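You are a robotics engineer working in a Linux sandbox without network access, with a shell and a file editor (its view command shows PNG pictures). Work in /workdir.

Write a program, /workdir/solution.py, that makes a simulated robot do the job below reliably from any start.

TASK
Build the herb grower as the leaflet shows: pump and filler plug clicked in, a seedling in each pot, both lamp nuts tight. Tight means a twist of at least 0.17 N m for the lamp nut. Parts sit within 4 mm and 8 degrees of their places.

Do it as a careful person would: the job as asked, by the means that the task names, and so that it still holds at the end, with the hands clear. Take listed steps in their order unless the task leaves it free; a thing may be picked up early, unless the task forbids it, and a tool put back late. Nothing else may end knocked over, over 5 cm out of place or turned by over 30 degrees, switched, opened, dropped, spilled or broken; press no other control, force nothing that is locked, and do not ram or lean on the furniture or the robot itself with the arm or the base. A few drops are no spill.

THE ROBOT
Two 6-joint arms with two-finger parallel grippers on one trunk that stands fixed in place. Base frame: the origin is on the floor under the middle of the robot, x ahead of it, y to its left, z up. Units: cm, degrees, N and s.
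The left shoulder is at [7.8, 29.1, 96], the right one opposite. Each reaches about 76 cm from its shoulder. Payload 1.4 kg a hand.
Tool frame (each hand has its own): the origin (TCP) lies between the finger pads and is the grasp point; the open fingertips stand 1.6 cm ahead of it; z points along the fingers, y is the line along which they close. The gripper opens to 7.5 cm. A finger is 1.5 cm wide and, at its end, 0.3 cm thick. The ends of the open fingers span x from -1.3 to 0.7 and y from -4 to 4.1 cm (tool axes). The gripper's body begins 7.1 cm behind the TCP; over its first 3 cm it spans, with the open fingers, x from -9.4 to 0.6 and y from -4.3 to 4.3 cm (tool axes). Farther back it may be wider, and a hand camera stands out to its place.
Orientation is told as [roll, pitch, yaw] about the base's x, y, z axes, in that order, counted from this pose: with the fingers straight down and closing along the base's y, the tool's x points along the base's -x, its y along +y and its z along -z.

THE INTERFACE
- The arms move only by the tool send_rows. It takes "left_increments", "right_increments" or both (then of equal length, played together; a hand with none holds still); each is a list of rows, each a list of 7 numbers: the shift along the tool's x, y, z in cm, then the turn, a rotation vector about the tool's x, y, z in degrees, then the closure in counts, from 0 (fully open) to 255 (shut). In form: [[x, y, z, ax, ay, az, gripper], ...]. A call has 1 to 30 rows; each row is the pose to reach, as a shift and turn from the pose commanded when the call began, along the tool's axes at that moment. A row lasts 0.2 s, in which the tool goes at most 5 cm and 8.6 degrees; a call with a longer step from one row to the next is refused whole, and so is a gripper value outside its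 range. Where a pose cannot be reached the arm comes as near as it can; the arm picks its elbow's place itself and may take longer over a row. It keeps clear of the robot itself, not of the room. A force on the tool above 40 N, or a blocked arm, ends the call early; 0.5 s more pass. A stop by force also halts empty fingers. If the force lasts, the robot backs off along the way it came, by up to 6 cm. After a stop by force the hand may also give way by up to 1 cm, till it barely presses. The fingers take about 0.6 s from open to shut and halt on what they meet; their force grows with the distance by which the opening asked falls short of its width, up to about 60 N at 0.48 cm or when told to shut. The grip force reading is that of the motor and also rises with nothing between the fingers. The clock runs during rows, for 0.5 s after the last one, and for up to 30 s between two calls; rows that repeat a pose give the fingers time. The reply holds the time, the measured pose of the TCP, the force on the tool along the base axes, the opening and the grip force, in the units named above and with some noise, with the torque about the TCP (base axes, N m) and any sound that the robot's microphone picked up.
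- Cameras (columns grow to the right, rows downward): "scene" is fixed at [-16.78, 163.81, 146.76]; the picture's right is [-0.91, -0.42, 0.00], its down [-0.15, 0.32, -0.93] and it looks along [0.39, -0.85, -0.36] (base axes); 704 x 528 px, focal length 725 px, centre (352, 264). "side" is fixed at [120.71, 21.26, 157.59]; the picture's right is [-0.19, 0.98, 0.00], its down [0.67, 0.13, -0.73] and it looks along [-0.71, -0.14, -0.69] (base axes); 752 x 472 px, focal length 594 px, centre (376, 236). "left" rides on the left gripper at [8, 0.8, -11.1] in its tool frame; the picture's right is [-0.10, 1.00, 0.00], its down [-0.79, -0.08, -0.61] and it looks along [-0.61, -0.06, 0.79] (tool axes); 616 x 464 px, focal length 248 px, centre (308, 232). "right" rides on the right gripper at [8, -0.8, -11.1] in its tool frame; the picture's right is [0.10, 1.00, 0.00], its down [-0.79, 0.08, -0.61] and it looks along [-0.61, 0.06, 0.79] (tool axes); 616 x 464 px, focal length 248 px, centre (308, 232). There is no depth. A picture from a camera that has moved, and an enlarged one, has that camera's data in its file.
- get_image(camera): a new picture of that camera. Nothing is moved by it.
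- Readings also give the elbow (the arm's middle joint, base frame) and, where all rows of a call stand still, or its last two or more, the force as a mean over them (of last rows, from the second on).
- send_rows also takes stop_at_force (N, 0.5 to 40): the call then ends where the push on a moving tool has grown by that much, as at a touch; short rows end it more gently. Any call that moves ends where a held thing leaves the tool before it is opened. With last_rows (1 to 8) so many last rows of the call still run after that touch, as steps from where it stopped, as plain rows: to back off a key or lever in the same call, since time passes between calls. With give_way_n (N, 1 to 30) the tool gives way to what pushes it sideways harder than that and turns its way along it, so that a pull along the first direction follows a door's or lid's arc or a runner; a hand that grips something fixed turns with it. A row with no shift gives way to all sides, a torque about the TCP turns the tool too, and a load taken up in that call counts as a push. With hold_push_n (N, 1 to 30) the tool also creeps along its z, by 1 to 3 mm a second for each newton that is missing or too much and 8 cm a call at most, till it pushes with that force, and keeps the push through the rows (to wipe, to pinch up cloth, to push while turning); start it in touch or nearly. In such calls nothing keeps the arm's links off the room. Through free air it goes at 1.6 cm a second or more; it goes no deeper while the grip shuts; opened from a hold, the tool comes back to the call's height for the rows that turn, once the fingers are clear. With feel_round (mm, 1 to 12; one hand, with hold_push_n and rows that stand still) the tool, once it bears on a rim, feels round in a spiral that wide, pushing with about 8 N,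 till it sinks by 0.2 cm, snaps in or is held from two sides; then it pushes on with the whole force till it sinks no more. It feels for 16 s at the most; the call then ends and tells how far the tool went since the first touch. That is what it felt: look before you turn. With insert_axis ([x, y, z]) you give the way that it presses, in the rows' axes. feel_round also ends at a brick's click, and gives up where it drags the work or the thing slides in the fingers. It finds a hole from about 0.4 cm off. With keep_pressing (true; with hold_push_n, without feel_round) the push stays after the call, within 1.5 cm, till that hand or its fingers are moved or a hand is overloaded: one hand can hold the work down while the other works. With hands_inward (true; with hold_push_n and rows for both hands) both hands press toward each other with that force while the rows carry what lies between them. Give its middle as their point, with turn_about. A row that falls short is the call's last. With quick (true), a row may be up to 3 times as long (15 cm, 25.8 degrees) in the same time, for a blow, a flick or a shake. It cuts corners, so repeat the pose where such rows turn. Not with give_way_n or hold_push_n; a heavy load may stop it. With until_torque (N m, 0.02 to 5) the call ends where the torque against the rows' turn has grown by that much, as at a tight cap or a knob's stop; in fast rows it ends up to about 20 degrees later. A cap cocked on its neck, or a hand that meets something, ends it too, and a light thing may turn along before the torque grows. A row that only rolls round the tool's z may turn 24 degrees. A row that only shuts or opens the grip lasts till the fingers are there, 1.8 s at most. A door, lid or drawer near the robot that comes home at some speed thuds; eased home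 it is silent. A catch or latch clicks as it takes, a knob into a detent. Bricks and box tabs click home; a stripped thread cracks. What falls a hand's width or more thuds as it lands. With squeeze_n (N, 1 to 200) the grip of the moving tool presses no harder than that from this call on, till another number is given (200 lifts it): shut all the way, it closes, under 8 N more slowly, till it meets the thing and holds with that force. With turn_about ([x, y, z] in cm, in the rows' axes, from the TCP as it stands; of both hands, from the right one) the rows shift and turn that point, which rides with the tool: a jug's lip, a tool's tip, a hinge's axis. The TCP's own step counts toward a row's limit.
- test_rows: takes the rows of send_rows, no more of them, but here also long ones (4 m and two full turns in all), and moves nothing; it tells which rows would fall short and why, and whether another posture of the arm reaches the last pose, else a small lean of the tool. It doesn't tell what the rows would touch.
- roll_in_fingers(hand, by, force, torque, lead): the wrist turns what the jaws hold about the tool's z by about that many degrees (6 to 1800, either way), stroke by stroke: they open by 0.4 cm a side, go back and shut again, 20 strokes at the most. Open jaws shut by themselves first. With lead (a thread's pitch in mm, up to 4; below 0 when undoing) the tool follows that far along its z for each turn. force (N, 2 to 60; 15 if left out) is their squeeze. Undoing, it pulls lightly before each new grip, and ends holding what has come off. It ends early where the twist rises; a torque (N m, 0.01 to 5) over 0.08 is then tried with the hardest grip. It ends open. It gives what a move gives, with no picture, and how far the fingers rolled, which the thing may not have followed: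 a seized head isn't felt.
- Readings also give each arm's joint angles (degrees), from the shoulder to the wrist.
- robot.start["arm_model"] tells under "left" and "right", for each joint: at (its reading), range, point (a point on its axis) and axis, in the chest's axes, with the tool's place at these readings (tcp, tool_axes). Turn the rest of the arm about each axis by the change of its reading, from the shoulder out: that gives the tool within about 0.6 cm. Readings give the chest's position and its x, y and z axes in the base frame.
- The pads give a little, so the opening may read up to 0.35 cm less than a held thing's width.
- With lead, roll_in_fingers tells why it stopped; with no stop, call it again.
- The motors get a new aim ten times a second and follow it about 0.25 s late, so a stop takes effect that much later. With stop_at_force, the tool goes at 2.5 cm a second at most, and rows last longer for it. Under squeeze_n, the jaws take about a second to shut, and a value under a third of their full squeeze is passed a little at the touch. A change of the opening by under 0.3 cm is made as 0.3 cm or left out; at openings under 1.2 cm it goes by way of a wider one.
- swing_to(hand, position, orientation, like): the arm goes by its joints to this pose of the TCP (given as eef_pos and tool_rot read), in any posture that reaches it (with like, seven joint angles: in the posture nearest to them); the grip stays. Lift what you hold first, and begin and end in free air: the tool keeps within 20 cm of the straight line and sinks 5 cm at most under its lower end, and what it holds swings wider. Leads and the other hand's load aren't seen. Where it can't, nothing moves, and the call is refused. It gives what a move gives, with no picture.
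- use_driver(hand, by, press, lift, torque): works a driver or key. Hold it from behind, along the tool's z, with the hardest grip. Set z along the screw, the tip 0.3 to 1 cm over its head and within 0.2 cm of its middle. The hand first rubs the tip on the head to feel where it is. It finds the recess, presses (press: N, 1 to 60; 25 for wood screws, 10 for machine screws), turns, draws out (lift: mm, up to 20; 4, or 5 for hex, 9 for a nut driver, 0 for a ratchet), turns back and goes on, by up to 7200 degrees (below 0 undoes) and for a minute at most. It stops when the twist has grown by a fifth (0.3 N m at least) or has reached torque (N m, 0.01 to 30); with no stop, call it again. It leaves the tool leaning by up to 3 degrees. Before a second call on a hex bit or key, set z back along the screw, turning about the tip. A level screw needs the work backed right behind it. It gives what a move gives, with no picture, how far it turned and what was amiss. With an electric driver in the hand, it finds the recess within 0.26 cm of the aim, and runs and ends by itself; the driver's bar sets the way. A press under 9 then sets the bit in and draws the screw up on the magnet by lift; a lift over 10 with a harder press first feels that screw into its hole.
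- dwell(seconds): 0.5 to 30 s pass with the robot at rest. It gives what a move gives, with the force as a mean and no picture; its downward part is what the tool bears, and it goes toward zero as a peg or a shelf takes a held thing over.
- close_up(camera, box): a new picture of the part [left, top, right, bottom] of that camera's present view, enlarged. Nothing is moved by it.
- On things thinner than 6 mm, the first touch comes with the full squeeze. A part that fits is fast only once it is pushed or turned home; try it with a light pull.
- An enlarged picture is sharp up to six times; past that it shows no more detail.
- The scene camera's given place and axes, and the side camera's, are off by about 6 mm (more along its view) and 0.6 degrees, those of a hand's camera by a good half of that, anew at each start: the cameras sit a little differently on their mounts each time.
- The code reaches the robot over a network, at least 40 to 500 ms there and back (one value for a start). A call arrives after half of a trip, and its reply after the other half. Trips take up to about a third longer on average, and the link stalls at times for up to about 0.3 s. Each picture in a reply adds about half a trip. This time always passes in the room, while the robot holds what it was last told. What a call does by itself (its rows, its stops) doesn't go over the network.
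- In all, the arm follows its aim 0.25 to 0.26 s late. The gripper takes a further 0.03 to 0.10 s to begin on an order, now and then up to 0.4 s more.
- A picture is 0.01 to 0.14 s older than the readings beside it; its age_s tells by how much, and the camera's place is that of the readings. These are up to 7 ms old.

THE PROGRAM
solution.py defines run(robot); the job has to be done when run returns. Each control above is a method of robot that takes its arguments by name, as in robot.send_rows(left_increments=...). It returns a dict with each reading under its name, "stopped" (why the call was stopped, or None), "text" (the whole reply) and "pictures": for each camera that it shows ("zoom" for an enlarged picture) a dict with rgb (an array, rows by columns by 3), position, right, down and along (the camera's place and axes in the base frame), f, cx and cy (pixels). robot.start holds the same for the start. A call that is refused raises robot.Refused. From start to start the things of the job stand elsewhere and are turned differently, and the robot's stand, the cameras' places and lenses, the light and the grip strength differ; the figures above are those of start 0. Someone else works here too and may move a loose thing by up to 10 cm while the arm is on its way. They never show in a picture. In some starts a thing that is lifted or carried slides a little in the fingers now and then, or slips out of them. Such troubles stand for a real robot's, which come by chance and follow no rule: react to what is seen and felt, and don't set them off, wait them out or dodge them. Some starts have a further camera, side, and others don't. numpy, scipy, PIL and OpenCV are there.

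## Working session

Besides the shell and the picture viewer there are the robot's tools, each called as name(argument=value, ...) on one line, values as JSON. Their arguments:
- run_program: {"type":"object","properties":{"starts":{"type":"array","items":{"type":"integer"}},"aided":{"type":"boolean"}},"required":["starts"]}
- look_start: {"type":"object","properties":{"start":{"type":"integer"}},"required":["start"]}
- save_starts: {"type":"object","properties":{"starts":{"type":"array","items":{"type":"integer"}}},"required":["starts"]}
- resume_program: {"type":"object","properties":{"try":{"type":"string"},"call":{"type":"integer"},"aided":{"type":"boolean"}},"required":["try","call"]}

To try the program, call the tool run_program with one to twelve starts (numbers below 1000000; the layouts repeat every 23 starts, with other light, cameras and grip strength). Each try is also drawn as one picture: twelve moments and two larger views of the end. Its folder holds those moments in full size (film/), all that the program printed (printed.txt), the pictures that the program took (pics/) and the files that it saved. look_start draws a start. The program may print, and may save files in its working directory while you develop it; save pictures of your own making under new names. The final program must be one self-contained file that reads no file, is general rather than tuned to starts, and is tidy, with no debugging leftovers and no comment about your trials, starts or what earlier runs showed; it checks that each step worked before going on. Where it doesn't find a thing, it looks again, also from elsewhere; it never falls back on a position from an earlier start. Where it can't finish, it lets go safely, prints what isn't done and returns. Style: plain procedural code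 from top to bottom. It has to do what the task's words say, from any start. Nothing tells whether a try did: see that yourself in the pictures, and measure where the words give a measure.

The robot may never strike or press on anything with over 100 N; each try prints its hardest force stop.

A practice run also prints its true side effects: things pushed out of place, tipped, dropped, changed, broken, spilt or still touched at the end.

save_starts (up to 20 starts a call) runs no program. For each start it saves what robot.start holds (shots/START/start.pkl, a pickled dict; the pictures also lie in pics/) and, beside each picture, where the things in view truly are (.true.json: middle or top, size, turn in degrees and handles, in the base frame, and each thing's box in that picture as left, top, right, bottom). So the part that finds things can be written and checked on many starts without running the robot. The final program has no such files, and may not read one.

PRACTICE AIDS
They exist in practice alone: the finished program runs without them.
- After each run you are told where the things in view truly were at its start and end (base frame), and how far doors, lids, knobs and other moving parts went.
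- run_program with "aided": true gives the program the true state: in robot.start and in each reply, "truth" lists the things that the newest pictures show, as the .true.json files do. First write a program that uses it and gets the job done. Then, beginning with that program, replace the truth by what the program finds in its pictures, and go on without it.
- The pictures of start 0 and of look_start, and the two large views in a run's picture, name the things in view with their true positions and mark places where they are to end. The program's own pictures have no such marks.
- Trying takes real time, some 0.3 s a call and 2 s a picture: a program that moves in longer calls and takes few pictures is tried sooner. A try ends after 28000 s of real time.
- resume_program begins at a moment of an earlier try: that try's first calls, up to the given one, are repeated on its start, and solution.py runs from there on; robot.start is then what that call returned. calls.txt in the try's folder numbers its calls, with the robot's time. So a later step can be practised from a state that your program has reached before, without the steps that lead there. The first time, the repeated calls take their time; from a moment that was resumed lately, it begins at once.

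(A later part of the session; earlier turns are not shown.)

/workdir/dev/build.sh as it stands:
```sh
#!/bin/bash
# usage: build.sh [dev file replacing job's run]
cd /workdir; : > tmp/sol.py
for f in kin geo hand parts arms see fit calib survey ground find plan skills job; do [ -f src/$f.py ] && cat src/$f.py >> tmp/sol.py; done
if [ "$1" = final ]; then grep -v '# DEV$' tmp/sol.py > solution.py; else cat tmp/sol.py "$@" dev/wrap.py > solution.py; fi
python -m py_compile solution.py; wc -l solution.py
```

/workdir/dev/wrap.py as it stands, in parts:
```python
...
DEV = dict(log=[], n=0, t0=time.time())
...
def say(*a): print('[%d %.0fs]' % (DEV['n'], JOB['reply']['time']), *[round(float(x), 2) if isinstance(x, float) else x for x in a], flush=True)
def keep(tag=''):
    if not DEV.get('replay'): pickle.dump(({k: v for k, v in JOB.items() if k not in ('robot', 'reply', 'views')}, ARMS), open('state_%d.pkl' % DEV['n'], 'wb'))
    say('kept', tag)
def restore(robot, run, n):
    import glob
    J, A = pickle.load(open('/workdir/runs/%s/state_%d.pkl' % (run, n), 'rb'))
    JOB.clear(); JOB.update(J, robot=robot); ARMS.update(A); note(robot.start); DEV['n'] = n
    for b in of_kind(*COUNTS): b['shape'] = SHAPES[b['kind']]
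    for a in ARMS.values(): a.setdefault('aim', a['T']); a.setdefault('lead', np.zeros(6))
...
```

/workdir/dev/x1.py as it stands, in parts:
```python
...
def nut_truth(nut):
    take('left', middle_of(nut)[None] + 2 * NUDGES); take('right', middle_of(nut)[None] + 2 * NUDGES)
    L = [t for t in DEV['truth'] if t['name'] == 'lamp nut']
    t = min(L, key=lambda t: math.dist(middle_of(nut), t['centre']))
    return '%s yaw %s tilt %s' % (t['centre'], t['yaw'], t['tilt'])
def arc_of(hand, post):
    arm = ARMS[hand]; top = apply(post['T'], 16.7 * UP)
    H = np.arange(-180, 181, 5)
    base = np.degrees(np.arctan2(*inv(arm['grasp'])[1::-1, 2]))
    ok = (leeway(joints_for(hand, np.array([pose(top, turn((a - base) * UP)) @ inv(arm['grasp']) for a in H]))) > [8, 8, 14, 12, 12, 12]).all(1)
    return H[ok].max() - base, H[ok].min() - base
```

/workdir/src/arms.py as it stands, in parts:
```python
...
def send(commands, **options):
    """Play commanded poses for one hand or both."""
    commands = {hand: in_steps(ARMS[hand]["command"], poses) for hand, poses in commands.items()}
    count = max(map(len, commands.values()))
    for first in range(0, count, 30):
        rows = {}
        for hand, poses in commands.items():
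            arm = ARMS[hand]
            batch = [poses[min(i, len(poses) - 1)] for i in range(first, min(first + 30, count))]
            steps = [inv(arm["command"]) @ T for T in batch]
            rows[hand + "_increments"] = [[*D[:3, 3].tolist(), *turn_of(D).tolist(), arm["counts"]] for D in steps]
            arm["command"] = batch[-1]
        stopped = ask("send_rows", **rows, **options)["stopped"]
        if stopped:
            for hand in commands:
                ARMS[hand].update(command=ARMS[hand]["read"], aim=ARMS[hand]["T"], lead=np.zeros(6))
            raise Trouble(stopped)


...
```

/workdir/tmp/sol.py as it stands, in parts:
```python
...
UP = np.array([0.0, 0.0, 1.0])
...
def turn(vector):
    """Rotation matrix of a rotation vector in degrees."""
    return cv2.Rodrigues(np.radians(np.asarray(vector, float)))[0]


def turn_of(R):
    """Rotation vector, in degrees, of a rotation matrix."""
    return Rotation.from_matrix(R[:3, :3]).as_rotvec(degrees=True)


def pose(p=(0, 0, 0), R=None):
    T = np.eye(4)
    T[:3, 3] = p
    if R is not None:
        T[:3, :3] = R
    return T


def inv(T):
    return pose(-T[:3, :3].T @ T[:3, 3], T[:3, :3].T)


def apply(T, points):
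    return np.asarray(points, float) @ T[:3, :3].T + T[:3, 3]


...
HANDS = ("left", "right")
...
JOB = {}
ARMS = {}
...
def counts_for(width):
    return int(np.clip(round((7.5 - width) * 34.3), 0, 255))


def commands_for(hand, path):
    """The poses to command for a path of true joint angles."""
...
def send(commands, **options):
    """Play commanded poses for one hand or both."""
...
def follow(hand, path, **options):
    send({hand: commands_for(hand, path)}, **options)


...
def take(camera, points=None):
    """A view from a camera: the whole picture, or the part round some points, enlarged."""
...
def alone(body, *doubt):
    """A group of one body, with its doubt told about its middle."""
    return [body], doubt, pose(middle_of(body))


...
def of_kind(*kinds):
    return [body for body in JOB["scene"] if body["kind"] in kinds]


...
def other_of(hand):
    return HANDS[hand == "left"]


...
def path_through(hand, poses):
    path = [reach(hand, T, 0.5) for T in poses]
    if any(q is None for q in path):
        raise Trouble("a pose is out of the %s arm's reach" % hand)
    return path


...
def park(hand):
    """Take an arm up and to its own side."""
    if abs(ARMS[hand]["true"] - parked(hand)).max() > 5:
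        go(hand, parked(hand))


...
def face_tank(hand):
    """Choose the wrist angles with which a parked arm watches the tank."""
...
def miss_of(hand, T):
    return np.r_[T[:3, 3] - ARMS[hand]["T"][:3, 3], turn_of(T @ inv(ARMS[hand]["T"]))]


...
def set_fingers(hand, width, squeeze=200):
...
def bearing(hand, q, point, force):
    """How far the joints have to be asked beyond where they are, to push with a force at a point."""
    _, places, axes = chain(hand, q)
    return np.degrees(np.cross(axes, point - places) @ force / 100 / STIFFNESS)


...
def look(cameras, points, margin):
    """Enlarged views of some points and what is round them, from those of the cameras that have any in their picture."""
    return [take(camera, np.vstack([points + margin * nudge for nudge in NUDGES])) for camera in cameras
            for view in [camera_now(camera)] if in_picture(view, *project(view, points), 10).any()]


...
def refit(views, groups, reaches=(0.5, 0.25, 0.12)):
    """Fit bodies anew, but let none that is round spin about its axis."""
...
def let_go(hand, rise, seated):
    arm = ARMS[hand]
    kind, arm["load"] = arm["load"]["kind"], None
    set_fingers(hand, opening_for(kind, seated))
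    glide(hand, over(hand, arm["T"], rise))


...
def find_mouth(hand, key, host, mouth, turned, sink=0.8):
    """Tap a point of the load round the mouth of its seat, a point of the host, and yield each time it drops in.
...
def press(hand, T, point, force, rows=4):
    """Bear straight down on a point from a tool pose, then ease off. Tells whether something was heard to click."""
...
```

resume_program(try="025_start0", call=491, aided=true)

```text
start 0: the program ran to its end; ended at 836 s after 21 calls; force stops 0; side effects: hg nut1 is still touched; picture: runs/026_start0/film.png
truly, at the start (base frame, cm): grower tank middle [52.0, 12.5, 77.9], turned -90.0 degrees; pot deck middle [64.5, 39.5, 76.4], turned -90.0 degrees; grow pot middle [42.3, 58.2, 75.8], turned 177.0 degrees; seedling plug middle [41.0, -22.0, 78.2], turned -85.0 degrees; grow pot middle [54.0, 43.0, 77.0], turned -90.0 degrees; seedling plug middle [46.2, -14.8, 78.2], turned -53.0 degrees; grow pot middle [43.6, 36.9, 77.0], turned -158.0 degrees; seedling plug middle [37.6, -27.7, 77.3], turned -103.0 degrees; grow pot middle [42.2, 14.3, 77.0], turned -91.0 degrees; seedling plug middle [66.8, -31.1, 77.3], turned -44.0 degrees; lamp post middle [60.6, -17.5, 76.4], turned -90.0 degrees; lamp post middle [60.6, -24.0, 76.4], turned -90.0 degrees; lamp bar middle [66.8, 5.0, 75.7], turned -90.0 degrees; water pump middle [48.1, 51.5, 76.2], turned -147.0 degrees; filler plug middle [37.0, 44.8, 74.9], turned 141.0 degrees; lamp nut middle [57.6, -10.5, 75.5], turned -115.0 degrees
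truly, at the end (base frame, cm): grower tank middle [52.0, 12.5, 77.9], turned -90.0 degrees; pot deck middle [52.0, 12.4, 81.7], turned -90.0 degrees; grow pot middle [52.2, 23.0, 80.2], turned 90.0 degrees; seedling plug middle [41.0, -22.0, 78.2], turned -85.0 degrees; grow pot middle [52.0, 17.7, 80.2], turned -4.0 degrees; seedling plug middle [46.2, -14.8, 78.2], turned -53.0 degrees; grow pot middle [52.2, 7.2, 80.2], turned 18.0 degrees; seedling plug middle [52.2, 7.1, 81.8], turned -94.0 degrees; grow pot middle [52.1, 1.9, 80.2], turned 120.0 degrees; seedling plug middle [52.1, 1.9, 81.8], turned -22.0 degrees; lamp post middle [52.0, 27.7, 86.6], turned -95.0 degrees; lamp post middle [52.0, -2.7, 85.9], turned -90.0 degrees; lamp bar middle [52.1, 12.5, 93.5], turned -90.0 degrees; filler plug middle [52.0, 12.4, 83.6], turned -167.0 degrees; lamp nut middle [59.3, -38.0, 74.6], turned 166.0 degrees; lamp nut middle [52.0, 27.7, 95.5], turned 39.0 degrees
real 57 s, cpu 1 s
```

```bash
cd /workdir && cat runs/026_start0/log.txt | cut -c1-260
```

```text
[491 817s] arc 114.8 -30.2
[491 817s] top [52.12 27.72 94.44]
[494 820s] dip [-0.23 -0.17 -0.5  -0.23  0.7  -0.57] [0.25 0.18 0.01] [ 2.7 -0.5  1.6] [52.2, 27.9, 95.1] yaw -175.0 tilt 1
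[497 823s] dip [ 0.05 -0.07 -0.2  -0.08  0.56 -0.44] [-0.03  0.07 -0.29] [ 3.9 -1.8  2.5] [51.9, 27.7, 94.8] yaw -176.0 tilt 0
[498 825s]  pressed 6 [ 0.01  0.09  0.05 -0.06 -0.05  0.09] [ 4.  -1.9  2.9]
[500 825s] pressed [-0.04 -0.02 -0.35] [51.9, 27.7, 94.8] yaw -176.0 tilt 0
[500 825s] kept on stud
[503 828s] turned [ 0.02 -0.04 -0.44] [0.3 0.2 3.7] [-0.01  0.1   0.08] [52.0, 27.7, 94.8] yaw 139.0 tilt 0
[506 830s] turned [ 0.03  0.   -0.43] [-1.9 -0.5  0.2] [-0.03 -0.11  0.1 ] [52.0, 27.7, 94.8] yaw 94.0 tilt 0
[509 833s] turned [-0.   -0.1  -0.45] [-3.6 -0.6  1.2] [-0.03  0.01  0.05] [52.0, 27.7, 94.7] yaw 39.0 tilt 0
[509 833s] kept turned
[512 836s] lift [ 0.    0.02  0.26 -0.02  0.04 -0.04] [-2.  -0.8 -2. ] [52.0, 27.7, 95.5] yaw 39.0 tilt 0
```

```bash
cd /workdir && cat >> dev/x1.py <<'E'
def arc(hand, c, grasp, a0, a1, step=8.2, push=0):
    n = math.ceil(abs(a1 - a0) / step)
    path = path_through(hand, [pose(c, turn(a * UP)) @ grasp for a in np.linspace(a0, a1, n + 1)[1:]])
    return [q + bearing(hand, q, c, -push * UP) for q in path]
def regrip(hand, width, path, **options):
    ARMS[hand]['counts'] = counts_for(width)
    send({hand: [ARMS[hand]['command']] + commands_for(hand, path)}, **options)
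E
cat > dev/x2.py <<'E'
def run(robot):
    restore(robot, '026_start0', 509)
    tank = of_kind('tank')[0]; hand = 'left'; arm = ARMS[hand]; nut = arm['load']
    post = max(of_kind('post'), key=lambda b: b['T'][1, 3])
    first, last = arc_of(hand, post); g = inv(arm['grasp'])
    c = np.array([52.0, 27.72, 94.05])
    for i in range(17):
        regrip(hand, 3.6, arc(hand, c, g, last, first))
        say('  back', miss_of(hand, pose(c, turn(first * UP)) @ g), arm['moment'])
        regrip(hand, 0, arc(hand, c, g, first, last, push=1), squeeze_n=9)
        say('turned', i, miss_of(hand, pose(c, turn(last * UP)) @ g), arm['force'], arm['moment'], arm['width'], JOB['reply']['left_grip_force'], nut_truth(nut)); keep()
        c[2] = max(c[2] - 0.04, 93.55)
E
dev/build.sh dev/x1.py dev/x2.py
```

```text
1807 solution.py
```

resume_program(try="026_start0", call=509, aided=true)

```text
start 0: the program ran to its end; ended at 1005 s after 68 calls; force stops 0; side effects: hg nut1 is still touched; hg lamp is still touched; picture: runs/027_start0/film.png
truly, at the start (base frame, cm): grower tank middle [52.0, 12.5, 77.9], turned -90.0 degrees; pot deck middle [64.5, 39.5, 76.4], turned -90.0 degrees; grow pot middle [42.3, 58.2, 75.8], turned 177.0 degrees; seedling plug middle [41.0, -22.0, 78.2], turned -85.0 degrees; grow pot middle [54.0, 43.0, 77.0], turned -90.0 degrees; seedling plug middle [46.2, -14.8, 78.2], turned -53.0 degrees; grow pot middle [43.6, 36.9, 77.0], turned -158.0 degrees; seedling plug middle [37.6, -27.7, 77.3], turned -103.0 degrees; grow pot middle [42.2, 14.3, 77.0], turned -91.0 degrees; seedling plug middle [66.8, -31.1, 77.3], turned -44.0 degrees; lamp post middle [60.6, -17.5, 76.4], turned -90.0 degrees; lamp post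 middle [60.6, -24.0, 76.4], turned -90.0 degrees; lamp bar middle [66.8, 5.0, 75.7], turned -90.0 degrees; water pump middle [48.1, 51.5, 76.2], turned -147.0 degrees; filler plug middle [37.0, 44.8, 74.9], turned 141.0 degrees; lamp nut middle [57.6, -10.5, 75.5], turned -115.0 degrees
truly, at the end (base frame, cm): grower tank middle [52.0, 12.5, 77.9], turned -90.0 degrees; pot deck middle [52.0, 12.4, 81.7], turned -90.0 degrees; grow pot middle [52.2, 23.0, 80.2], turned 90.0 degrees; seedling plug middle [41.0, -22.0, 78.2], turned -85.0 degrees; grow pot middle [52.0, 17.7, 80.2], turned -4.0 degrees; seedling plug middle [46.2, -14.8, 78.2], turned -53.0 degrees; grow pot middle [52.2, 7.2, 80.2], turned 18.0 degrees; seedling plug middle [52.2, 7.1, 81.8], turned -94.0 degrees; grow pot middle [52.1, 1.9, 80.2], turned 120.0 degrees; seedling plug middle [52.1, 1.9, 81.8], turned -22.0 degrees; lamp post middle [52.1, 27.7, 85.9], turned -96.0 degrees; lamp post middle [51.9, -2.7, 85.9], turned -90.0 degrees; lamp bar middle [51.8, 12.6, 93.1], turned -91.0 degrees; filler plug middle [52.0, 12.4, 83.6], turned -167.0 degrees; lamp nut middle [59.3, -38.0, 74.6], turned 166.0 degrees; lamp nut middle [52.1, 27.7, 94.2], turned 167.0 degrees
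real 466 s, cpu 3 s
```

```bash
cd /workdir && grep -v kept runs/027_start0/log.txt | cut -c1-260
```

```text
[510 838s]   back [ 0.03 -0.09 -0.03 -0.16  0.26  0.06] [-0.03 -0.05 -0.08]
[513 843s] turned 0 [-0.03  0.05  0.06 -0.11  0.36 -0.29] [-3.2 -2.1  0.7] [0.03 0.02 0.07] 2.4 6.2 [52.0, 27.7, 94.7] yaw -105.0 tilt 0
[514 848s]   back [-0.03 -0.14 -0.03  0.13  0.15  0.05] [-0.08 -0.01 -0.01]
[517 853s] turned 1 [-0.02  0.05  0.05 -0.12  0.36 -0.19] [-4.  -1.1 -0.3] [0.02 0.01 0.07] 2.4 5.3 [52.0, 27.7, 94.7] yaw 110.0 tilt 0
[518 858s]   back [ 0.03 -0.1  -0.06  0.5  -0.    0.25] [-0.03 -0.03  0.02]
[521 863s] turned 2 [-0.01  0.03  0.06 -0.31  0.32 -0.09] [-5.9 -2.2  0.9] [-0.01 -0.03  0.05] 2.4 5.7 [52.0, 27.7, 94.6] yaw -34.0 tilt 0
[522 868s]   back [ 0.04 -0.04 -0.    0.18  0.29 -0.02] [-0.02  0.   -0.06]
[525 874s] turned 3 [-0.05 -0.02  0.1  -0.43 -0.09  0.14] [-4.5 -1.4  0.6] [ 0.02 -0.05  0.06] 2.4 5.6 [52.1, 27.7, 94.6] yaw -179.0 tilt 0
[526 878s]   back [-0.   -0.1  -0.04  0.13  0.14  0.16] [-0.06  0.01 -0.04]
[529 884s] turned 4 [-0.05  0.06  0.05 -0.21  0.34 -0.29] [-0.6 -0.2  0.5] [0.01 0.05 0.05] 2.37 5.8 [52.0, 27.7, 94.6] yaw 37.0 tilt 0
[530 888s]   back [ 0.02 -0.11 -0.01  0.28  0.25 -0.02] [-0.01 -0.03 -0.02]
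[533 894s] turned 5 [-0.06  0.03  0.2  -0.47  0.06 -0.29] [-4.2 -1.2 -1.4] [ 0.01 -0.04  0.08] 2.37 6.6 [52.0, 27.7, 94.5] yaw -108.0 tilt 0
[534 898s]   back [ 0.06 -0.   -0.05  0.27  0.25  0.18] [-0.04  0.   -0.03]
[537 903s] turned 6 [-0.05 -0.02 -0.04 -0.21  0.34 -0.49] [3.  0.8 3. ] [0.07 0.13 0.07] 2.34 11.9 [52.0, 27.7, 94.5] yaw 108.0 tilt 0
[538 908s]   back [ 0.02 -0.06 -0.01  0.24  0.18  0.12] [-0.04  0.01  0.  ]
[541 914s] turned 7 [-0.05  0.03  0.03 -0.31  0.32 -0.19] [-1.6 -0.2  0.2] [-0.01  0.02  0.09] 2.37 7.7 [52.0, 27.7, 94.4] yaw -37.0 tilt 0
[542 918s]   back [-0.04 -0.22 -0.15  0.    0.12 -0.21] [0.03 0.   0.05]
[545 924s] turned 8 [-0.05  0.17  0.   -0.28  0.17 -0.06] [-4.9 -1.  -0.5] [ 0.05 -0.01  0.06] 2.37 6.3 [52.1, 27.7, 94.4] yaw 179.0 tilt 0
[546 929s]   back [ 0.03 -0.03  0.03  0.22  0.11  0.25] [ 0.01 -0.02 -0.04]
[549 934s] turned 9 [-0.08  0.06  0.02 -0.25  0.02 -0.03] [-4.7 -1.3  0.1] [ 0.   -0.09  0.04] 2.37 6.1 [52.1, 27.7, 94.4] yaw 35.0 tilt 0
[550 939s]   back [-0.03 -0.16 -0.02  0.12  0.15  0.06] [-0.04 -0.06 -0.05]
[553 944s] turned 10 [-0.1   0.15 -0.03 -0.16  0.12  0.1 ] [5.5 0.9 3.6] [ 0.09  0.08 -0.02] 2.34 12.0 [52.1, 27.7, 94.3] yaw -109.0 tilt 0
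[554 949s]   back [ 0.05 -0.08  0.04  0.18  0.29 -0.01] [-0.02 -0.03 -0.03]
[557 954s] turned 11 [-0.02  0.04  0.05 -0.21  0.34  0.01] [-5.6 -0.6  0.4] [ 0.04 -0.04  0.03] 2.37 7.7 [52.0, 27.7, 94.3] yaw 108.0 tilt 0
[558 959s]   back [ 0.11 -0.14  0.02  0.    0.12 -0.01] [ 0.   -0.07 -0.04]
[561 964s] turned 12 [-0.08  0.02  0.05 -0.18  0.19 -0.16] [1.4 0.2 1.9] [0.05 0.07 0.09] 2.37 7.0 [52.1, 27.7, 94.2] yaw -35.0 tilt 0
[562 969s]   back [ 0.05 -0.12 -0.05  0.37  0.21  0.18] [ 0.01 -0.01 -0.04]
[565 974s] turned 13 [-0.03  0.07  0.07 -0.09  0.21 -0.46] [-5.5 -1.5 -0.1] [-0.08  0.01  0.13] 2.4 7.4 [52.0, 27.7, 94.2] yaw -174.0 tilt 0
[566 979s]   back [ 0.06 -0.06  0.02  0.15  0.22  0.12] [-0.01  0.02 -0.05]
[569 984s] turned 14 [-0.   -0.08  0.07 -0.25  0.02 -0.33] [-4.1 -1.4  1. ] [-0.02 -0.01  0.09] 2.4 7.7 [52.0, 27.7, 94.2] yaw 173.0 tilt 0
[570 989s]   back [ 0.05 -0.09 -0.02  0.19  0.28  0.09] [ 0.01  0.   -0.04]
[573 994s] turned 15 [-0.08  0.29  0.08 -0.    0.22 -0.06] [-4.5 -2.5 -0.5] [0.02 0.03 0.05] 2.37 5.8 [52.0, 27.7, 94.2] yaw 173.0 tilt 0
[574 1000s]   back [ 0.03 -0.08  0.06  0.03  0.18 -0.04] [-0.06  0.   -0.04]
[577 1005s] turned 16 [-0.05  0.08  0.04 -0.26  0.02 -0.53] [ 0.5  0.5 -0.3] [-0.01  0.    0.11] 2.43 10.5 [52.1, 27.7, 94.2] yaw 167.0 tilt 0
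```

```bash
cd /workdir && cat > dev/x2.py <<'E'
def run(robot):
    restore(robot, '027_start0', 577)
    tank = of_kind('tank')[0]; hand = 'left'; arm = ARMS[hand]; nut = arm['load']
    post = max(of_kind('post'), key=lambda b: b['T'][1, 3])
    first, last = arc_of(hand, post); g = inv(arm['grasp'])
    c = np.array([52.03, 27.72, 93.6])
    a = 70
    regrip(hand, 3.6, arc(hand, c, g, last, a))
    set_fingers(hand, 0, 200)
    for i in range(24):
        step = 2 if i < 12 else 3
        follow(hand, arc(hand, c, g, a, a - step, 1)); a -= step
        take('left')
        say('at', a, miss_of(hand, pose(c, turn(a * UP)) @ g), arm['force'], arm['moment'], arm['width'], [(t['name'][-4:], t['yaw']) for t in DEV['truth'] if t['name'][:4] in ('lamp', 'grow') and t['name'] != 'grow pot' and t['centre'][1] > 10], [t['centre'] for t in DEV['truth'] if 'tank' in t['name']])
E
dev/build.sh dev/x1.py dev/x2.py
```

```text
1809 solution.py
```

resume_program(try="027_start0", call=577, aided=true)

```text
start 0: the program ran to its end; ended at 1040 s after 51 calls; force stops 0; side effects: hg nut1 is still touched; picture: runs/028_start0/film.png
truly, at the start (base frame, cm): grower tank middle [52.0, 12.5, 77.9], turned -90.0 degrees; pot deck middle [64.5, 39.5, 76.4], turned -90.0 degrees; grow pot middle [42.3, 58.2, 75.8], turned 177.0 degrees; seedling plug middle [41.0, -22.0, 78.2], turned -85.0 degrees; grow pot middle [54.0, 43.0, 77.0], turned -90.0 degrees; seedling plug middle [46.2, -14.8, 78.2], turned -53.0 degrees; grow pot middle [43.6, 36.9, 77.0], turned -158.0 degrees; seedling plug middle [37.6, -27.7, 77.3], turned -103.0 degrees; grow pot middle [42.2, 14.3, 77.0], turned -91.0 degrees; seedling plug middle [66.8, -31.1, 77.3],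 turned -44.0 degrees; lamp post middle [60.6, -17.5, 76.4], turned -90.0 degrees; lamp post middle [60.6, -24.0, 76.4], turned -90.0 degrees; lamp bar middle [66.8, 5.0, 75.7], turned -90.0 degrees; water pump middle [48.1, 51.5, 76.2], turned -147.0 degrees; filler plug middle [37.0, 44.8, 74.9], turned 141.0 degrees; lamp nut middle [57.6, -10.5, 75.5], turned -115.0 degrees
truly, at the end (base frame, cm): grower tank middle [43.3, 12.9, 77.9], turned -130.0 degrees; pot deck middle [43.0, 12.9, 81.8], turned -130.0 degrees; grow pot middle [50.0, 21.0, 80.5], turned 50.0 degrees; seedling plug middle [41.0, -22.0, 78.2], turned -85.0 degrees; grow pot middle [46.4, 17.0, 80.4], turned -44.0 degrees; seedling plug middle [46.2, -14.8, 78.2], turned -53.0 degrees; grow pot middle [39.9, 8.8, 80.2], turned -22.0 degrees; seedling plug middle [39.7, 8.8, 81.7], turned -133.0 degrees; grow pot middle [36.4, 4.7, 80.0], turned 80.0 degrees; seedling plug middle [36.3, 4.8, 81.6], turned -62.0 degrees; lamp post middle [52.6, 25.1, 86.2], turned -133.0 degrees; lamp post middle [33.3, 1.5, 85.6], turned -130.0 degrees; lamp bar middle [42.8, 13.8, 93.7], turned -128.0 degrees; filler plug middle [42.9, 13.0, 83.6], turned 153.0 degrees; lamp nut middle [59.3, -38.0, 74.6], turned 166.0 degrees; lamp nut middle [52.1, 25.7, 94.5], turned 111.0 degrees
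real 130 s, cpu 2 s
```

```bash
cd /workdir && grep -v kept runs/028_start0/log.txt | cut -c1-260
```

```text
[579 1010s]    fingers 2.28 60.5 [-1.64  0.49 -0.26]
[580 1010s]    fingers 2.28 59.6 [-0.83  0.01 -0.05]
[582 1011s] at 68 [-0.03 -0.07 -0.01 -0.2  -0.   -1.16] [0.8 0.1 0.5] [-0.07  0.05  0.12] 2.28 [('tank', -90.0), ('post', -96.0), (' bar', -91.0), (' nut', 167.0)] [[52.0, 12.5, 77.9]]
[584 1012s] at 66 [-0.05  0.    0.    0.1   0.38 -1.51] [ 2.1 -1.8  3. ] [0.06 0.11 0.35] 2.28 [('tank', -90.0), ('post', -96.0), (' bar', -91.0), (' nut', 167.0)] [[52.0, 12.5, 77.9]]
[586 1014s] at 64 [-0.07  0.01  0.04  0.18  0.28 -2.01] [ 0.4 -1.5  2.5] [0.03 0.02 0.42] 2.28 [('tank', -90.0), ('post', -96.0), (' bar', -91.0), (' nut', 165.0)] [[52.0, 12.5, 77.9]]
[588 1015s] at 62 [-0.09 -0.04  0.02  0.15  0.34 -2.27] [-0.5 -1.2  1.5] [0.04 0.05 0.39] 2.28 [('tank', -90.0), ('post', -96.0), (' bar', -91.0), (' nut', 164.0)] [[52.0, 12.5, 77.9]]
[590 1016s] at 60 [-0.1  -0.03  0.02  0.27  0.44 -2.01] [ 0.9 -1.7  2.4] [0.1  0.11 0.47] 2.28 [('tank', -90.0), ('post', -97.0), (' bar', -91.0), (' nut', 162.0)] [[52.0, 12.5, 77.9]]
[592 1017s] at 58 [-0.07 -0.03  0.01  0.32  0.52 -2.21] [ 0.9 -2.2  2.1] [0.09 0.11 0.48] 2.28 [('tank', -90.0), ('post', -96.0), (' bar', -91.0), (' nut', 160.0)] [[52.0, 12.5, 77.9]]
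[594 1018s] at 56 [-0.11 -0.03 -0.01  0.43  0.31 -2.43] [ 0.3 -1.1  1.7] [0.11 0.08 0.46] 2.28 [('tank', -90.0), ('post', -97.0), (' bar', -91.0), (' nut', 159.0)] [[52.0, 12.5, 77.9]]
[596 1019s] at 54 [-0.12 -0.02 -0.01  0.48  0.29 -2.83] [ 1.4 -1.2  2. ] [0.13 0.04 0.46] 2.28 [('tank', -90.0), ('post', -97.0), (' bar', -91.0), (' nut', 157.0)] [[52.0, 12.5, 77.9]]
[598 1020s] at 52 [-0.13 -0.02 -0.    0.55  0.27 -2.94] [ 0.8 -1.5  0.8] [0.09 0.07 0.54] 2.28 [('tank', -90.0), ('post', -97.0), (' bar', -92.0), (' nut', 155.0)] [[52.0, 12.5, 77.9]]
[600 1021s] at 50 [-0.14  0.    0.03  0.53  0.14 -3.41] [ 0.3 -1.4  0.9] [0.04 0.04 0.52] 2.28 [('tank', -90.0), ('post', -97.0), (' bar', -92.0), (' nut', 154.0)] [[52.0, 12.5, 77.9]]
[602 1022s] at 48 [-0.16 -0.01  0.01  0.67  0.23 -3.46] [ 0.9 -1.5  1.1] [0.03 0.09 0.58] 2.28 [('tank', -91.0), ('post', -97.0), (' bar', -92.0), (' nut', 153.0)] [[51.9, 12.5, 77.9]]
[604 1024s] at 46 [-0.18 -0.08  0.01  0.74  0.4  -3.27] [ 1.2 -2.3  0.7] [0.07 0.1  0.61] 2.28 [('tank', -91.0), ('post', -98.0), (' bar', -93.0), (' nut', 151.0)] [[51.8, 12.5, 77.9]]
[606 1025s] at 43 [-0.19 -0.09  0.02  0.76  0.18 -3.55] [-0.2 -1.4  1.4] [0.12 0.09 0.66] 2.28 [('tank', -91.0), ('post', -98.0), (' bar', -93.0), (' nut', 148.0)] [[51.8, 12.5, 77.9]]
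[608 1026s] at 40 [-0.24  0.12  0.02  0.8   0.26 -2.84] [ 0.4 -2.5 -1.3] [ 0.12 -0.03  0.55] 2.28 [('tank', -95.0), ('post', -101.0), (' bar', -96.0), (' nut', 145.0)] [[51.1, 12.3, 77.9]]
[610 1028s] at 37 [-0.34  0.3  -0.02  0.88  0.56 -2.13] [ 0.2 -2.5 -0.3] [ 0.15 -0.06  0.48] 2.28 [('tank', -98.0), ('post', -104.0), (' bar', -99.0), (' nut', 141.0)] [[50.3, 12.2, 77.9]]
[612 1029s] at 34 [-0.3   0.44 -0.05  0.99  0.59 -2.45] [-1.1 -3.3 -0.5] [ 0.1  -0.12  0.52] 2.28 [('tank', -101.0), ('post', -107.0), (' bar', -102.0), (' nut', 138.0)] [[49.8, 12.1, 78.0]]
[614 1030s] at 31 [-0.36  0.65 -0.03  1.1   0.72 -1.74] [ 0.8 -3.5  0.2] [ 0.13 -0.1   0.5 ] 2.28 [('tank', -104.0), ('post', -111.0), (' bar', -105.0), (' nut', 135.0)] [[49.0, 12.0, 78.0]]
[616 1032s] at 28 [-0.34  0.8  -0.11  1.37  1.05 -1.06] [-0.8 -3.   0.6] [ 0.12 -0.25  0.45] 2.28 [('tank', -108.0), ('post', -114.0), (' bar', -109.0), (' nut', 131.0)] [[48.2, 12.0, 78.0]]
[618 1033s] at 25 [-0.47  0.96 -0.11  1.48  0.92 -0.68] [ 0.3 -3.9  0.3] [ 0.1  -0.17  0.43] 2.28 [('tank', -111.0), ('post', -117.0), (' bar', -112.0), (' nut', 127.0)] [[47.4, 12.0, 78.0]]
[620 1034s] at 22 [-0.44  1.17 -0.13  1.61  1.17 -0.42] [ 0.8 -3.   0. ] [ 0.14 -0.19  0.41] 2.28 [('tank', -114.0), ('post', -120.0), (' bar', -115.0), (' nut', 124.0)] [[46.7, 12.1, 78.0]]
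[622 1036s] at 19 [-0.41  1.42 -0.17  1.79  1.07  0.96] [-1.9 -4.8 -0.1] [ 0.11 -0.31  0.31] 2.28 [('tank', -119.0), ('post', -125.0), (' bar', -120.0), (' nut', 120.0)] [[45.6, 12.2, 77.9]]
[624 1037s] at 16 [-0.28  1.54 -0.23  2.05  1.14  1.35] [-1.7 -3.1 -3.4] [ 0.11 -0.35  0.31] 2.28 [('tank', -123.0), ('post', -128.0), (' bar', -123.0), (' nut', 116.0)] [[44.7, 12.4, 77.9]]
[626 1038s] at 13 [-0.24  1.59 -0.27  2.24  0.76  0.94] [ 2.1 -4.2 -2. ] [-0.08 -0.25  0.32] 2.28 [('tank', -126.0), ('post', -130.0), (' bar', -125.0), (' nut', 114.0)] [[44.0, 12.6, 77.9]]
[628 1039s] at 10 [-0.13  1.72 -0.22  2.18  0.4   1.23] [-3.9 -5.9 -2.7] [ 0.08 -0.38  0.38] 2.28 [('tank', -130.0), ('post', -133.0), (' bar', -128.0), (' nut', 111.0)] [[43.3, 12.9, 77.9]]
```

```bash
cd /workdir
cat > dev/x2.py <<'E'
def run(robot):
    restore(robot, '014_start0', 114)
    for h in HANDS: face_tank(h)
    hand = [h for h in HANDS if ARMS[h]['load']][0]; arm = ARMS[hand]; body = arm['load']; tank = of_kind('tank')[0]
    tank['T'] = pose([*tank['T'][:2, 3], JOB['mat']], turn(turn_of(tank['T']) * UP))
    park(other_of(hand))
    R = turn(turn_of(body['T']) * UP)
    for _ in find_mouth(hand, np.zeros(3), tank, 1.2 * UP, lambda h: R):
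        for force in (12, 28):
            heard = press(hand, arm['T'], body['T'][:3, 3], force)
            say('heard', heard, apply(inv(tank['T']), body['T'][:3, 3]))
            if heard: break
        if heard: break
    let_go(hand, 6.5, True)
    refit(look([hand, other_of(hand)], apply(body['T'], body['shape']['points']), 1.5), [alone(body, 0.2, 0.2, 0.3, 2, 2, 2)])
    say('seat', apply(inv(tank['T']), body['T'][:3, 3]))
E
dev/build.sh dev/x1.py dev/x2.py
```

```text
1811 solution.py
```

resume_program(try="014_start0", call=114, aided=true)

```text
start 0: the program ran to its end; ended at 257 s after 25 calls; force stops 0; side effects: none; picture: runs/029_start0/film.png
truly, at the start (base frame, cm): grower tank middle [52.0, 12.5, 77.9], turned -90.0 degrees; pot deck middle [64.5, 39.5, 76.4], turned -90.0 degrees; grow pot middle [42.3, 58.2, 75.8], turned 177.0 degrees; seedling plug middle [41.0, -22.0, 78.2], turned -85.0 degrees; grow pot middle [54.0, 43.0, 77.0], turned -90.0 degrees; seedling plug middle [46.2, -14.8, 78.2], turned -53.0 degrees; grow pot middle [43.6, 36.9, 77.0], turned -158.0 degrees; seedling plug middle [37.6, -27.7, 77.3], turned -103.0 degrees; grow pot middle [42.2, 14.3, 77.0], turned -91.0 degrees; seedling plug middle [66.8, -31.1, 77.3], turned -44.0 degrees; lamp post middle [60.6, -17.5, 76.4], turned -90.0 degrees; lamp post middle [60.6, -24.0, 76.4], turned -90.0 degrees; lamp bar middle [66.8, 5.0, 75.7], turned -90.0 degrees; water pump middle [48.1, 51.5, 76.2], turned -147.0 degrees; filler plug middle [37.0, 44.8, 74.9], turned 141.0 degrees; lamp nut middle [57.6, -10.5, 75.5], turned -115.0 degrees
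truly, at the end (base frame, cm): grower tank middle [51.9, 12.5, 77.9], turned -90.0 degrees; pot deck middle [64.5, 39.5, 76.4], turned -90.0 degrees; grow pot middle [42.3, 58.2, 75.8], turned 177.0 degrees; seedling plug middle [41.0, -22.0, 78.2], turned -85.0 degrees; grow pot middle [54.0, 43.0, 77.0], turned -90.0 degrees; seedling plug middle [46.2, -14.8, 78.2], turned -53.0 degrees; grow pot middle [43.6, 36.9, 77.0], turned -158.0 degrees; seedling plug middle [37.6, -27.7, 77.3], turned -103.0 degrees; grow pot middle [42.2, 14.3, 77.0], turned -91.0 degrees; seedling plug middle [66.8, -31.1, 77.3], turned -44.0 degrees; lamp post middle [60.6, -17.5, 76.4], turned -90.0 degrees; lamp post middle [60.6, -24.0, 76.4], turned -90.0 degrees; lamp bar middle [66.8, 5.0, 75.7], turned -90.0 degrees; water pump middle [51.9, 12.5, 77.9], turned -82.0 degrees; filler plug middle [37.0, 44.8, 74.9], turned 141.0 degrees; lamp nut middle [57.6, -10.5, 75.5], turned -115.0 degrees
real 62 s, cpu 3 s
```

```bash
cd /workdir && grep -v kept runs/029_start0/log.txt | cut -c1-230 | head -60
cat > dev/x2.py <<'E'
def run(robot):
    restore(robot, '026_start0', 509)
    tank = of_kind('tank')[0]; hand = 'left'; arm = ARMS[hand]; nut = arm['load']
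    post = max(of_kind('post'), key=lambda b: b['T'][1, 3])
    first, last = arc_of(hand, post); g = inv(arm['grasp'])
    c = np.array([52.0, 27.72, 94.05])
    for i, step in enumerate((13, 13, 17, 17, 22, 22)):
        regrip(hand, 3.8, arc(hand, c, g, last, first, step), quick=True)
        say('  back', miss_of(hand, pose(c, turn(first * UP)) @ g), arm['moment'])
        regrip(hand, 0, arc(hand, c, g, first, last, step, push=1), squeeze_n=9, quick=True)
        say('turned', i, miss_of(hand, pose(c, turn(last * UP)) @ g), arm['force'], arm['moment'], arm['width'], JOB['reply']['left_grip_force'], nut_truth(nut))
        c[2] = max(c[2] - 0.04, 93.55)
E
sed -i 's|commands = {hand: in_steps(ARMS\[hand\]\["command"\], poses) for hand, poses in commands.items()}|most = 25 if options.get("quick") else 8.4\n    commands = {hand: in_steps(ARMS[hand]["command"], poses, 4.8, most) for hand, poses in commands.items()}|' src/arms.py; dev/build.sh dev/x1.py dev/x2.py
```

```text
[118 216s]   refit pump n227 m0.81 err [ 0.05  0.05 -0.12] tilt 1.2/0 | tank n915 m0.75 err [ 0.04  0.1  -0.03] tilt 0.0/0 |
[118 216s]   grasp changed [ 0.06 -0.02 -0.  ] [-0.06  1.39  0.01] eye (0.03996277581450406, 0.04047127398453557)
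[119 220s]  peck 0 [0. 0.] landed [ 0.07 -0.04 -0.18] miss [-0.07  0.04 -0.62  0.12  0.14  0.05] [ 0.  -0.5  0.4] err [ 0.11  0.06 -0.08] tilt 0.2/1
[120 223s]  peck 1 [-0.03 -0.03] landed [-0.02 -0.03 -0.17] miss [-0.02 -0.   -0.63  0.04 -0.16  0.09] [0.4 1.3 0.8] err [ 0.12  0.08 -0.07] tilt 0.2/1
[121 226s]  peck 2 [0.01 0.06] landed [ 0.04  0.12 -0.2 ] miss [-0.02 -0.06 -0.6   0.17  0.23 -0.05] [-0.6 -0.2  1.7] err [ 0.17  0.23 -0.1 ] tilt 0.3/1
[122 229s]  peck 3 [ 0.05 -0.06] landed [-0.03 -0.13 -0.14] miss [ 0.08  0.07 -0.66  0.15  0.01  0.11] [-0.1  0.4  0.1] err [ 0.01  0.07 -0.14] tilt 0.1/1
[125 231s]   refit pump n220 m0.77 err [ 0.15  0.15 -0.1 ] tilt 0.4/1 | tank n911 m0.76 err [ 0.04  0.13 -0.03] tilt 0.0/0 |
[125 231s]   grasp changed [-0.07 -0.    0.05] [-0.01 -0.14  0.  ] eye (0.0224939990985393, 0.0231574272271131)
[126 235s]  peck 4 [-0.  0.] landed [ 0.11 -0.05 -0.23] miss [-0.1   0.05 -0.57  0.07  0.15  0.04] [-0.4  0.4  0.1] err [ 0.14  0.19 -0.12] tilt 0.2/1
[127 238s]  peck 5 [0.08 0.05] landed [ 0.12  0.01 -0.22] miss [-0.02  0.03 -0.58  0.18  0.31  0.09] [-0.1 -0.1  0. ] err [ 0.15  0.15 -0.11] tilt 0.4/1
[128 241s]  peck 6 [-0.03 -0.11] landed [ 0.09  0.04 -0.23] miss [-0.1  -0.16 -0.57  0.23  0.39 -0.04] [ 4.2 -1.3  0.8] err [ 0.21  0.19 -0.12] tilt 0.5/1
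[129 244s]  peck 7 [-0.05  0.11] landed [-0.23  0.09  0.09] miss [ 0.17  0.01 -0.89  0.19 -0.04  0.11] [ 0.  -0.6  2.4] err [ 0.11  0.13 -0.2 ] tilt 0.2/1
[132 246s]   refit pump n223 m0.74 err [ 0.11  0.12 -0.2 ] tilt 0.2/1 | tank n913 m0.76 err [ 0.11  0.18 -0.03] tilt 0.0/0 |
[132 246s]   grasp changed [ 0.04 -0.01  0.01] [-0.06  0.01  0.01] eye (0.035194946007882345, 0.013409813464994836)
[133 250s]  peck 8 [ 0. -0.] landed [ 0.04 -0.05 -0.34] miss [-0.04  0.05 -0.46 -0.01  0.   -0.27] [ 0.9 -0.8 -0.1] err [ 0.05  0.13 -0.14] tilt 0.0/1
[134 252s]  pressed 12 [ 0.08 -0.1   0.21 -0.05 -0.14 -0.1 ] [-3.   0.2  0.3]
[134 252s] heard False [0.06 0.05 0.65]
    #135 heard: snap
[135 254s]  pressed 28 [-0.08  0.07  0.12  0.16  0.29  0.03] [ 0.6 -1.2  0.3]
[135 254s] heard True [-0.02 -0.05  0.53]
[136 255s]    fingers 3.6 0.0 [-2.8   0.63  0.37]
[139 257s]   refit pump n295 m0.98 err [ 0.07  0.09 -0.11] tilt 1.1/0 |
[139 257s] seat [-0.13  0.06  0.68]
1808 solution.py
```

resume_program(try="026_start0", call=509, aided=true)

```text
start 0: the program ran to its end; ended at 874 s after 24 calls; force stops 0; side effects: hg nut1 is still touched; picture: runs/030_start0/film.png
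truly, at the start (base frame, cm): grower tank middle [52.0, 12.5, 77.9], turned -90.0 degrees; pot deck middle [64.5, 39.5, 76.4], turned -90.0 degrees; grow pot middle [42.3, 58.2, 75.8], turned 177.0 degrees; seedling plug middle [41.0, -22.0, 78.2], turned -85.0 degrees; grow pot middle [54.0, 43.0, 77.0], turned -90.0 degrees; seedling plug middle [46.2, -14.8, 78.2], turned -53.0 degrees; grow pot middle [43.6, 36.9, 77.0], turned -158.0 degrees; seedling plug middle [37.6, -27.7, 77.3], turned -103.0 degrees; grow pot middle [42.2, 14.3, 77.0], turned -91.0 degrees; seedling plug middle [66.8, -31.1, 77.3], turned -44.0 degrees; lamp post middle [60.6, -17.5, 76.4], turned -90.0 degrees; lamp post middle [60.6, -24.0, 76.4], turned -90.0 degrees; lamp bar middle [66.8, 5.0, 75.7], turned -90.0 degrees; water pump middle [48.1, 51.5, 76.2], turned -147.0 degrees; filler plug middle [37.0, 44.8, 74.9], turned 141.0 degrees; lamp nut middle [57.6, -10.5, 75.5], turned -115.0 degrees
truly, at the end (base frame, cm): grower tank middle [52.0, 12.5, 77.9], turned -90.0 degrees; pot deck middle [52.0, 12.4, 81.7], turned -90.0 degrees; grow pot middle [52.2, 23.0, 80.2], turned 90.0 degrees; seedling plug middle [41.0, -22.0, 78.2], turned -85.0 degrees; grow pot middle [52.0, 17.7, 80.2], turned -4.0 degrees; seedling plug middle [46.2, -14.8, 78.2], turned -53.0 degrees; grow pot middle [52.2, 7.2, 80.2], turned 18.0 degrees; seedling plug middle [52.2, 7.1, 81.8], turned -94.0 degrees; grow pot middle [52.1, 1.9, 80.2], turned 120.0 degrees; seedling plug middle [52.1, 1.9, 81.8], turned -22.0 degrees; lamp post middle [52.0, 27.7, 85.9], turned -95.0 degrees; lamp post middle [51.9, -2.7, 85.9], turned -90.0 degrees; lamp bar middle [52.1, 12.5, 93.1], turned -90.0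 degrees; filler plug middle [52.0, 12.4, 83.6], turned -167.0 degrees; lamp nut middle [59.3, -38.0, 74.6], turned 166.0 degrees; lamp nut middle [52.0, 27.7, 94.5], turned -103.0 degrees
real 88 s, cpu 1 s
```

```bash
cd /workdir && grep -v kept runs/030_start0/log.txt | cut -c1-230 | head -60
```

```text
[510 837s]   back [-0.03 -0.03 -0.13  0.02  0.19 -0.04] [-0.03 -0.03 -0.08]
[513 841s] turned 0 [-0.02  0.02  0.06 -0.2   0.27 -0.12] [-4.1 -2.4  0.7] [0.03 0.02 0.07] 2.37 10.7 [52.0, 27.7, 94.7] yaw -104.0 tilt 0
[514 845s]   back [ 0.01 -0.04 -0.08 -0.01  0.36  0.09] [-0.03  0.03 -0.05]
[517 849s] turned 1 [-0.02  0.03  0.06 -0.29  0.24 -0.32] [-3.8 -1.9  0. ] [0.01 0.   0.04] 2.37 11.5 [52.0, 27.7, 94.7] yaw 111.0 tilt 0
[518 852s]   back [-0.02 -0.04 -0.08  0.09  0.33  0.09] [-0.01  0.02 -0.04]
[521 856s] turned 2 [-0.04  0.04  0.04 -0.11  0.36 -0.29] [-5.8 -2.3  0.3] [ 0.04 -0.02  0.12] 2.37 11.1 [52.0, 27.7, 94.6] yaw -33.0 tilt 0
[522 858s]   back [-0.07 -0.12 -0.05  0.06  0.25  0.02] [-0.06  0.01 -0.03]
[525 862s] turned 3 [-0.03  0.1   0.06 -0.29  0.25  0.08] [-3.  -0.7  0.6] [ 0.03 -0.03  0.05] 2.37 11.7 [52.0, 27.7, 94.6] yaw -177.0 tilt 0
[526 865s]   back [ 0.   -0.15 -0.    0.19  0.04  0.09] [-0.07 -0.03 -0.04]
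[529 868s] turned 4 [-0.11  0.05  0.19 -0.5  -0.26  0.17] [-4.1 -2.1 -0.5] [-0.01 -0.07  0.11] 2.4 13.4 [52.1, 27.7, 94.6] yaw 40.0 tilt 0
[530 871s]   back [ 0.06 -0.08  0.05  0.17 -0.28  0.03] [-0.02  0.01 -0.01]
[533 874s] turned 5 [-0.07  0.05  0.06 -0.29  0.25 -0.02] [-4.  -2.  -0.7] [0.07 0.03 0.06] 2.4 7.1 [52.0, 27.7, 94.5] yaw -103.0 tilt 0
```

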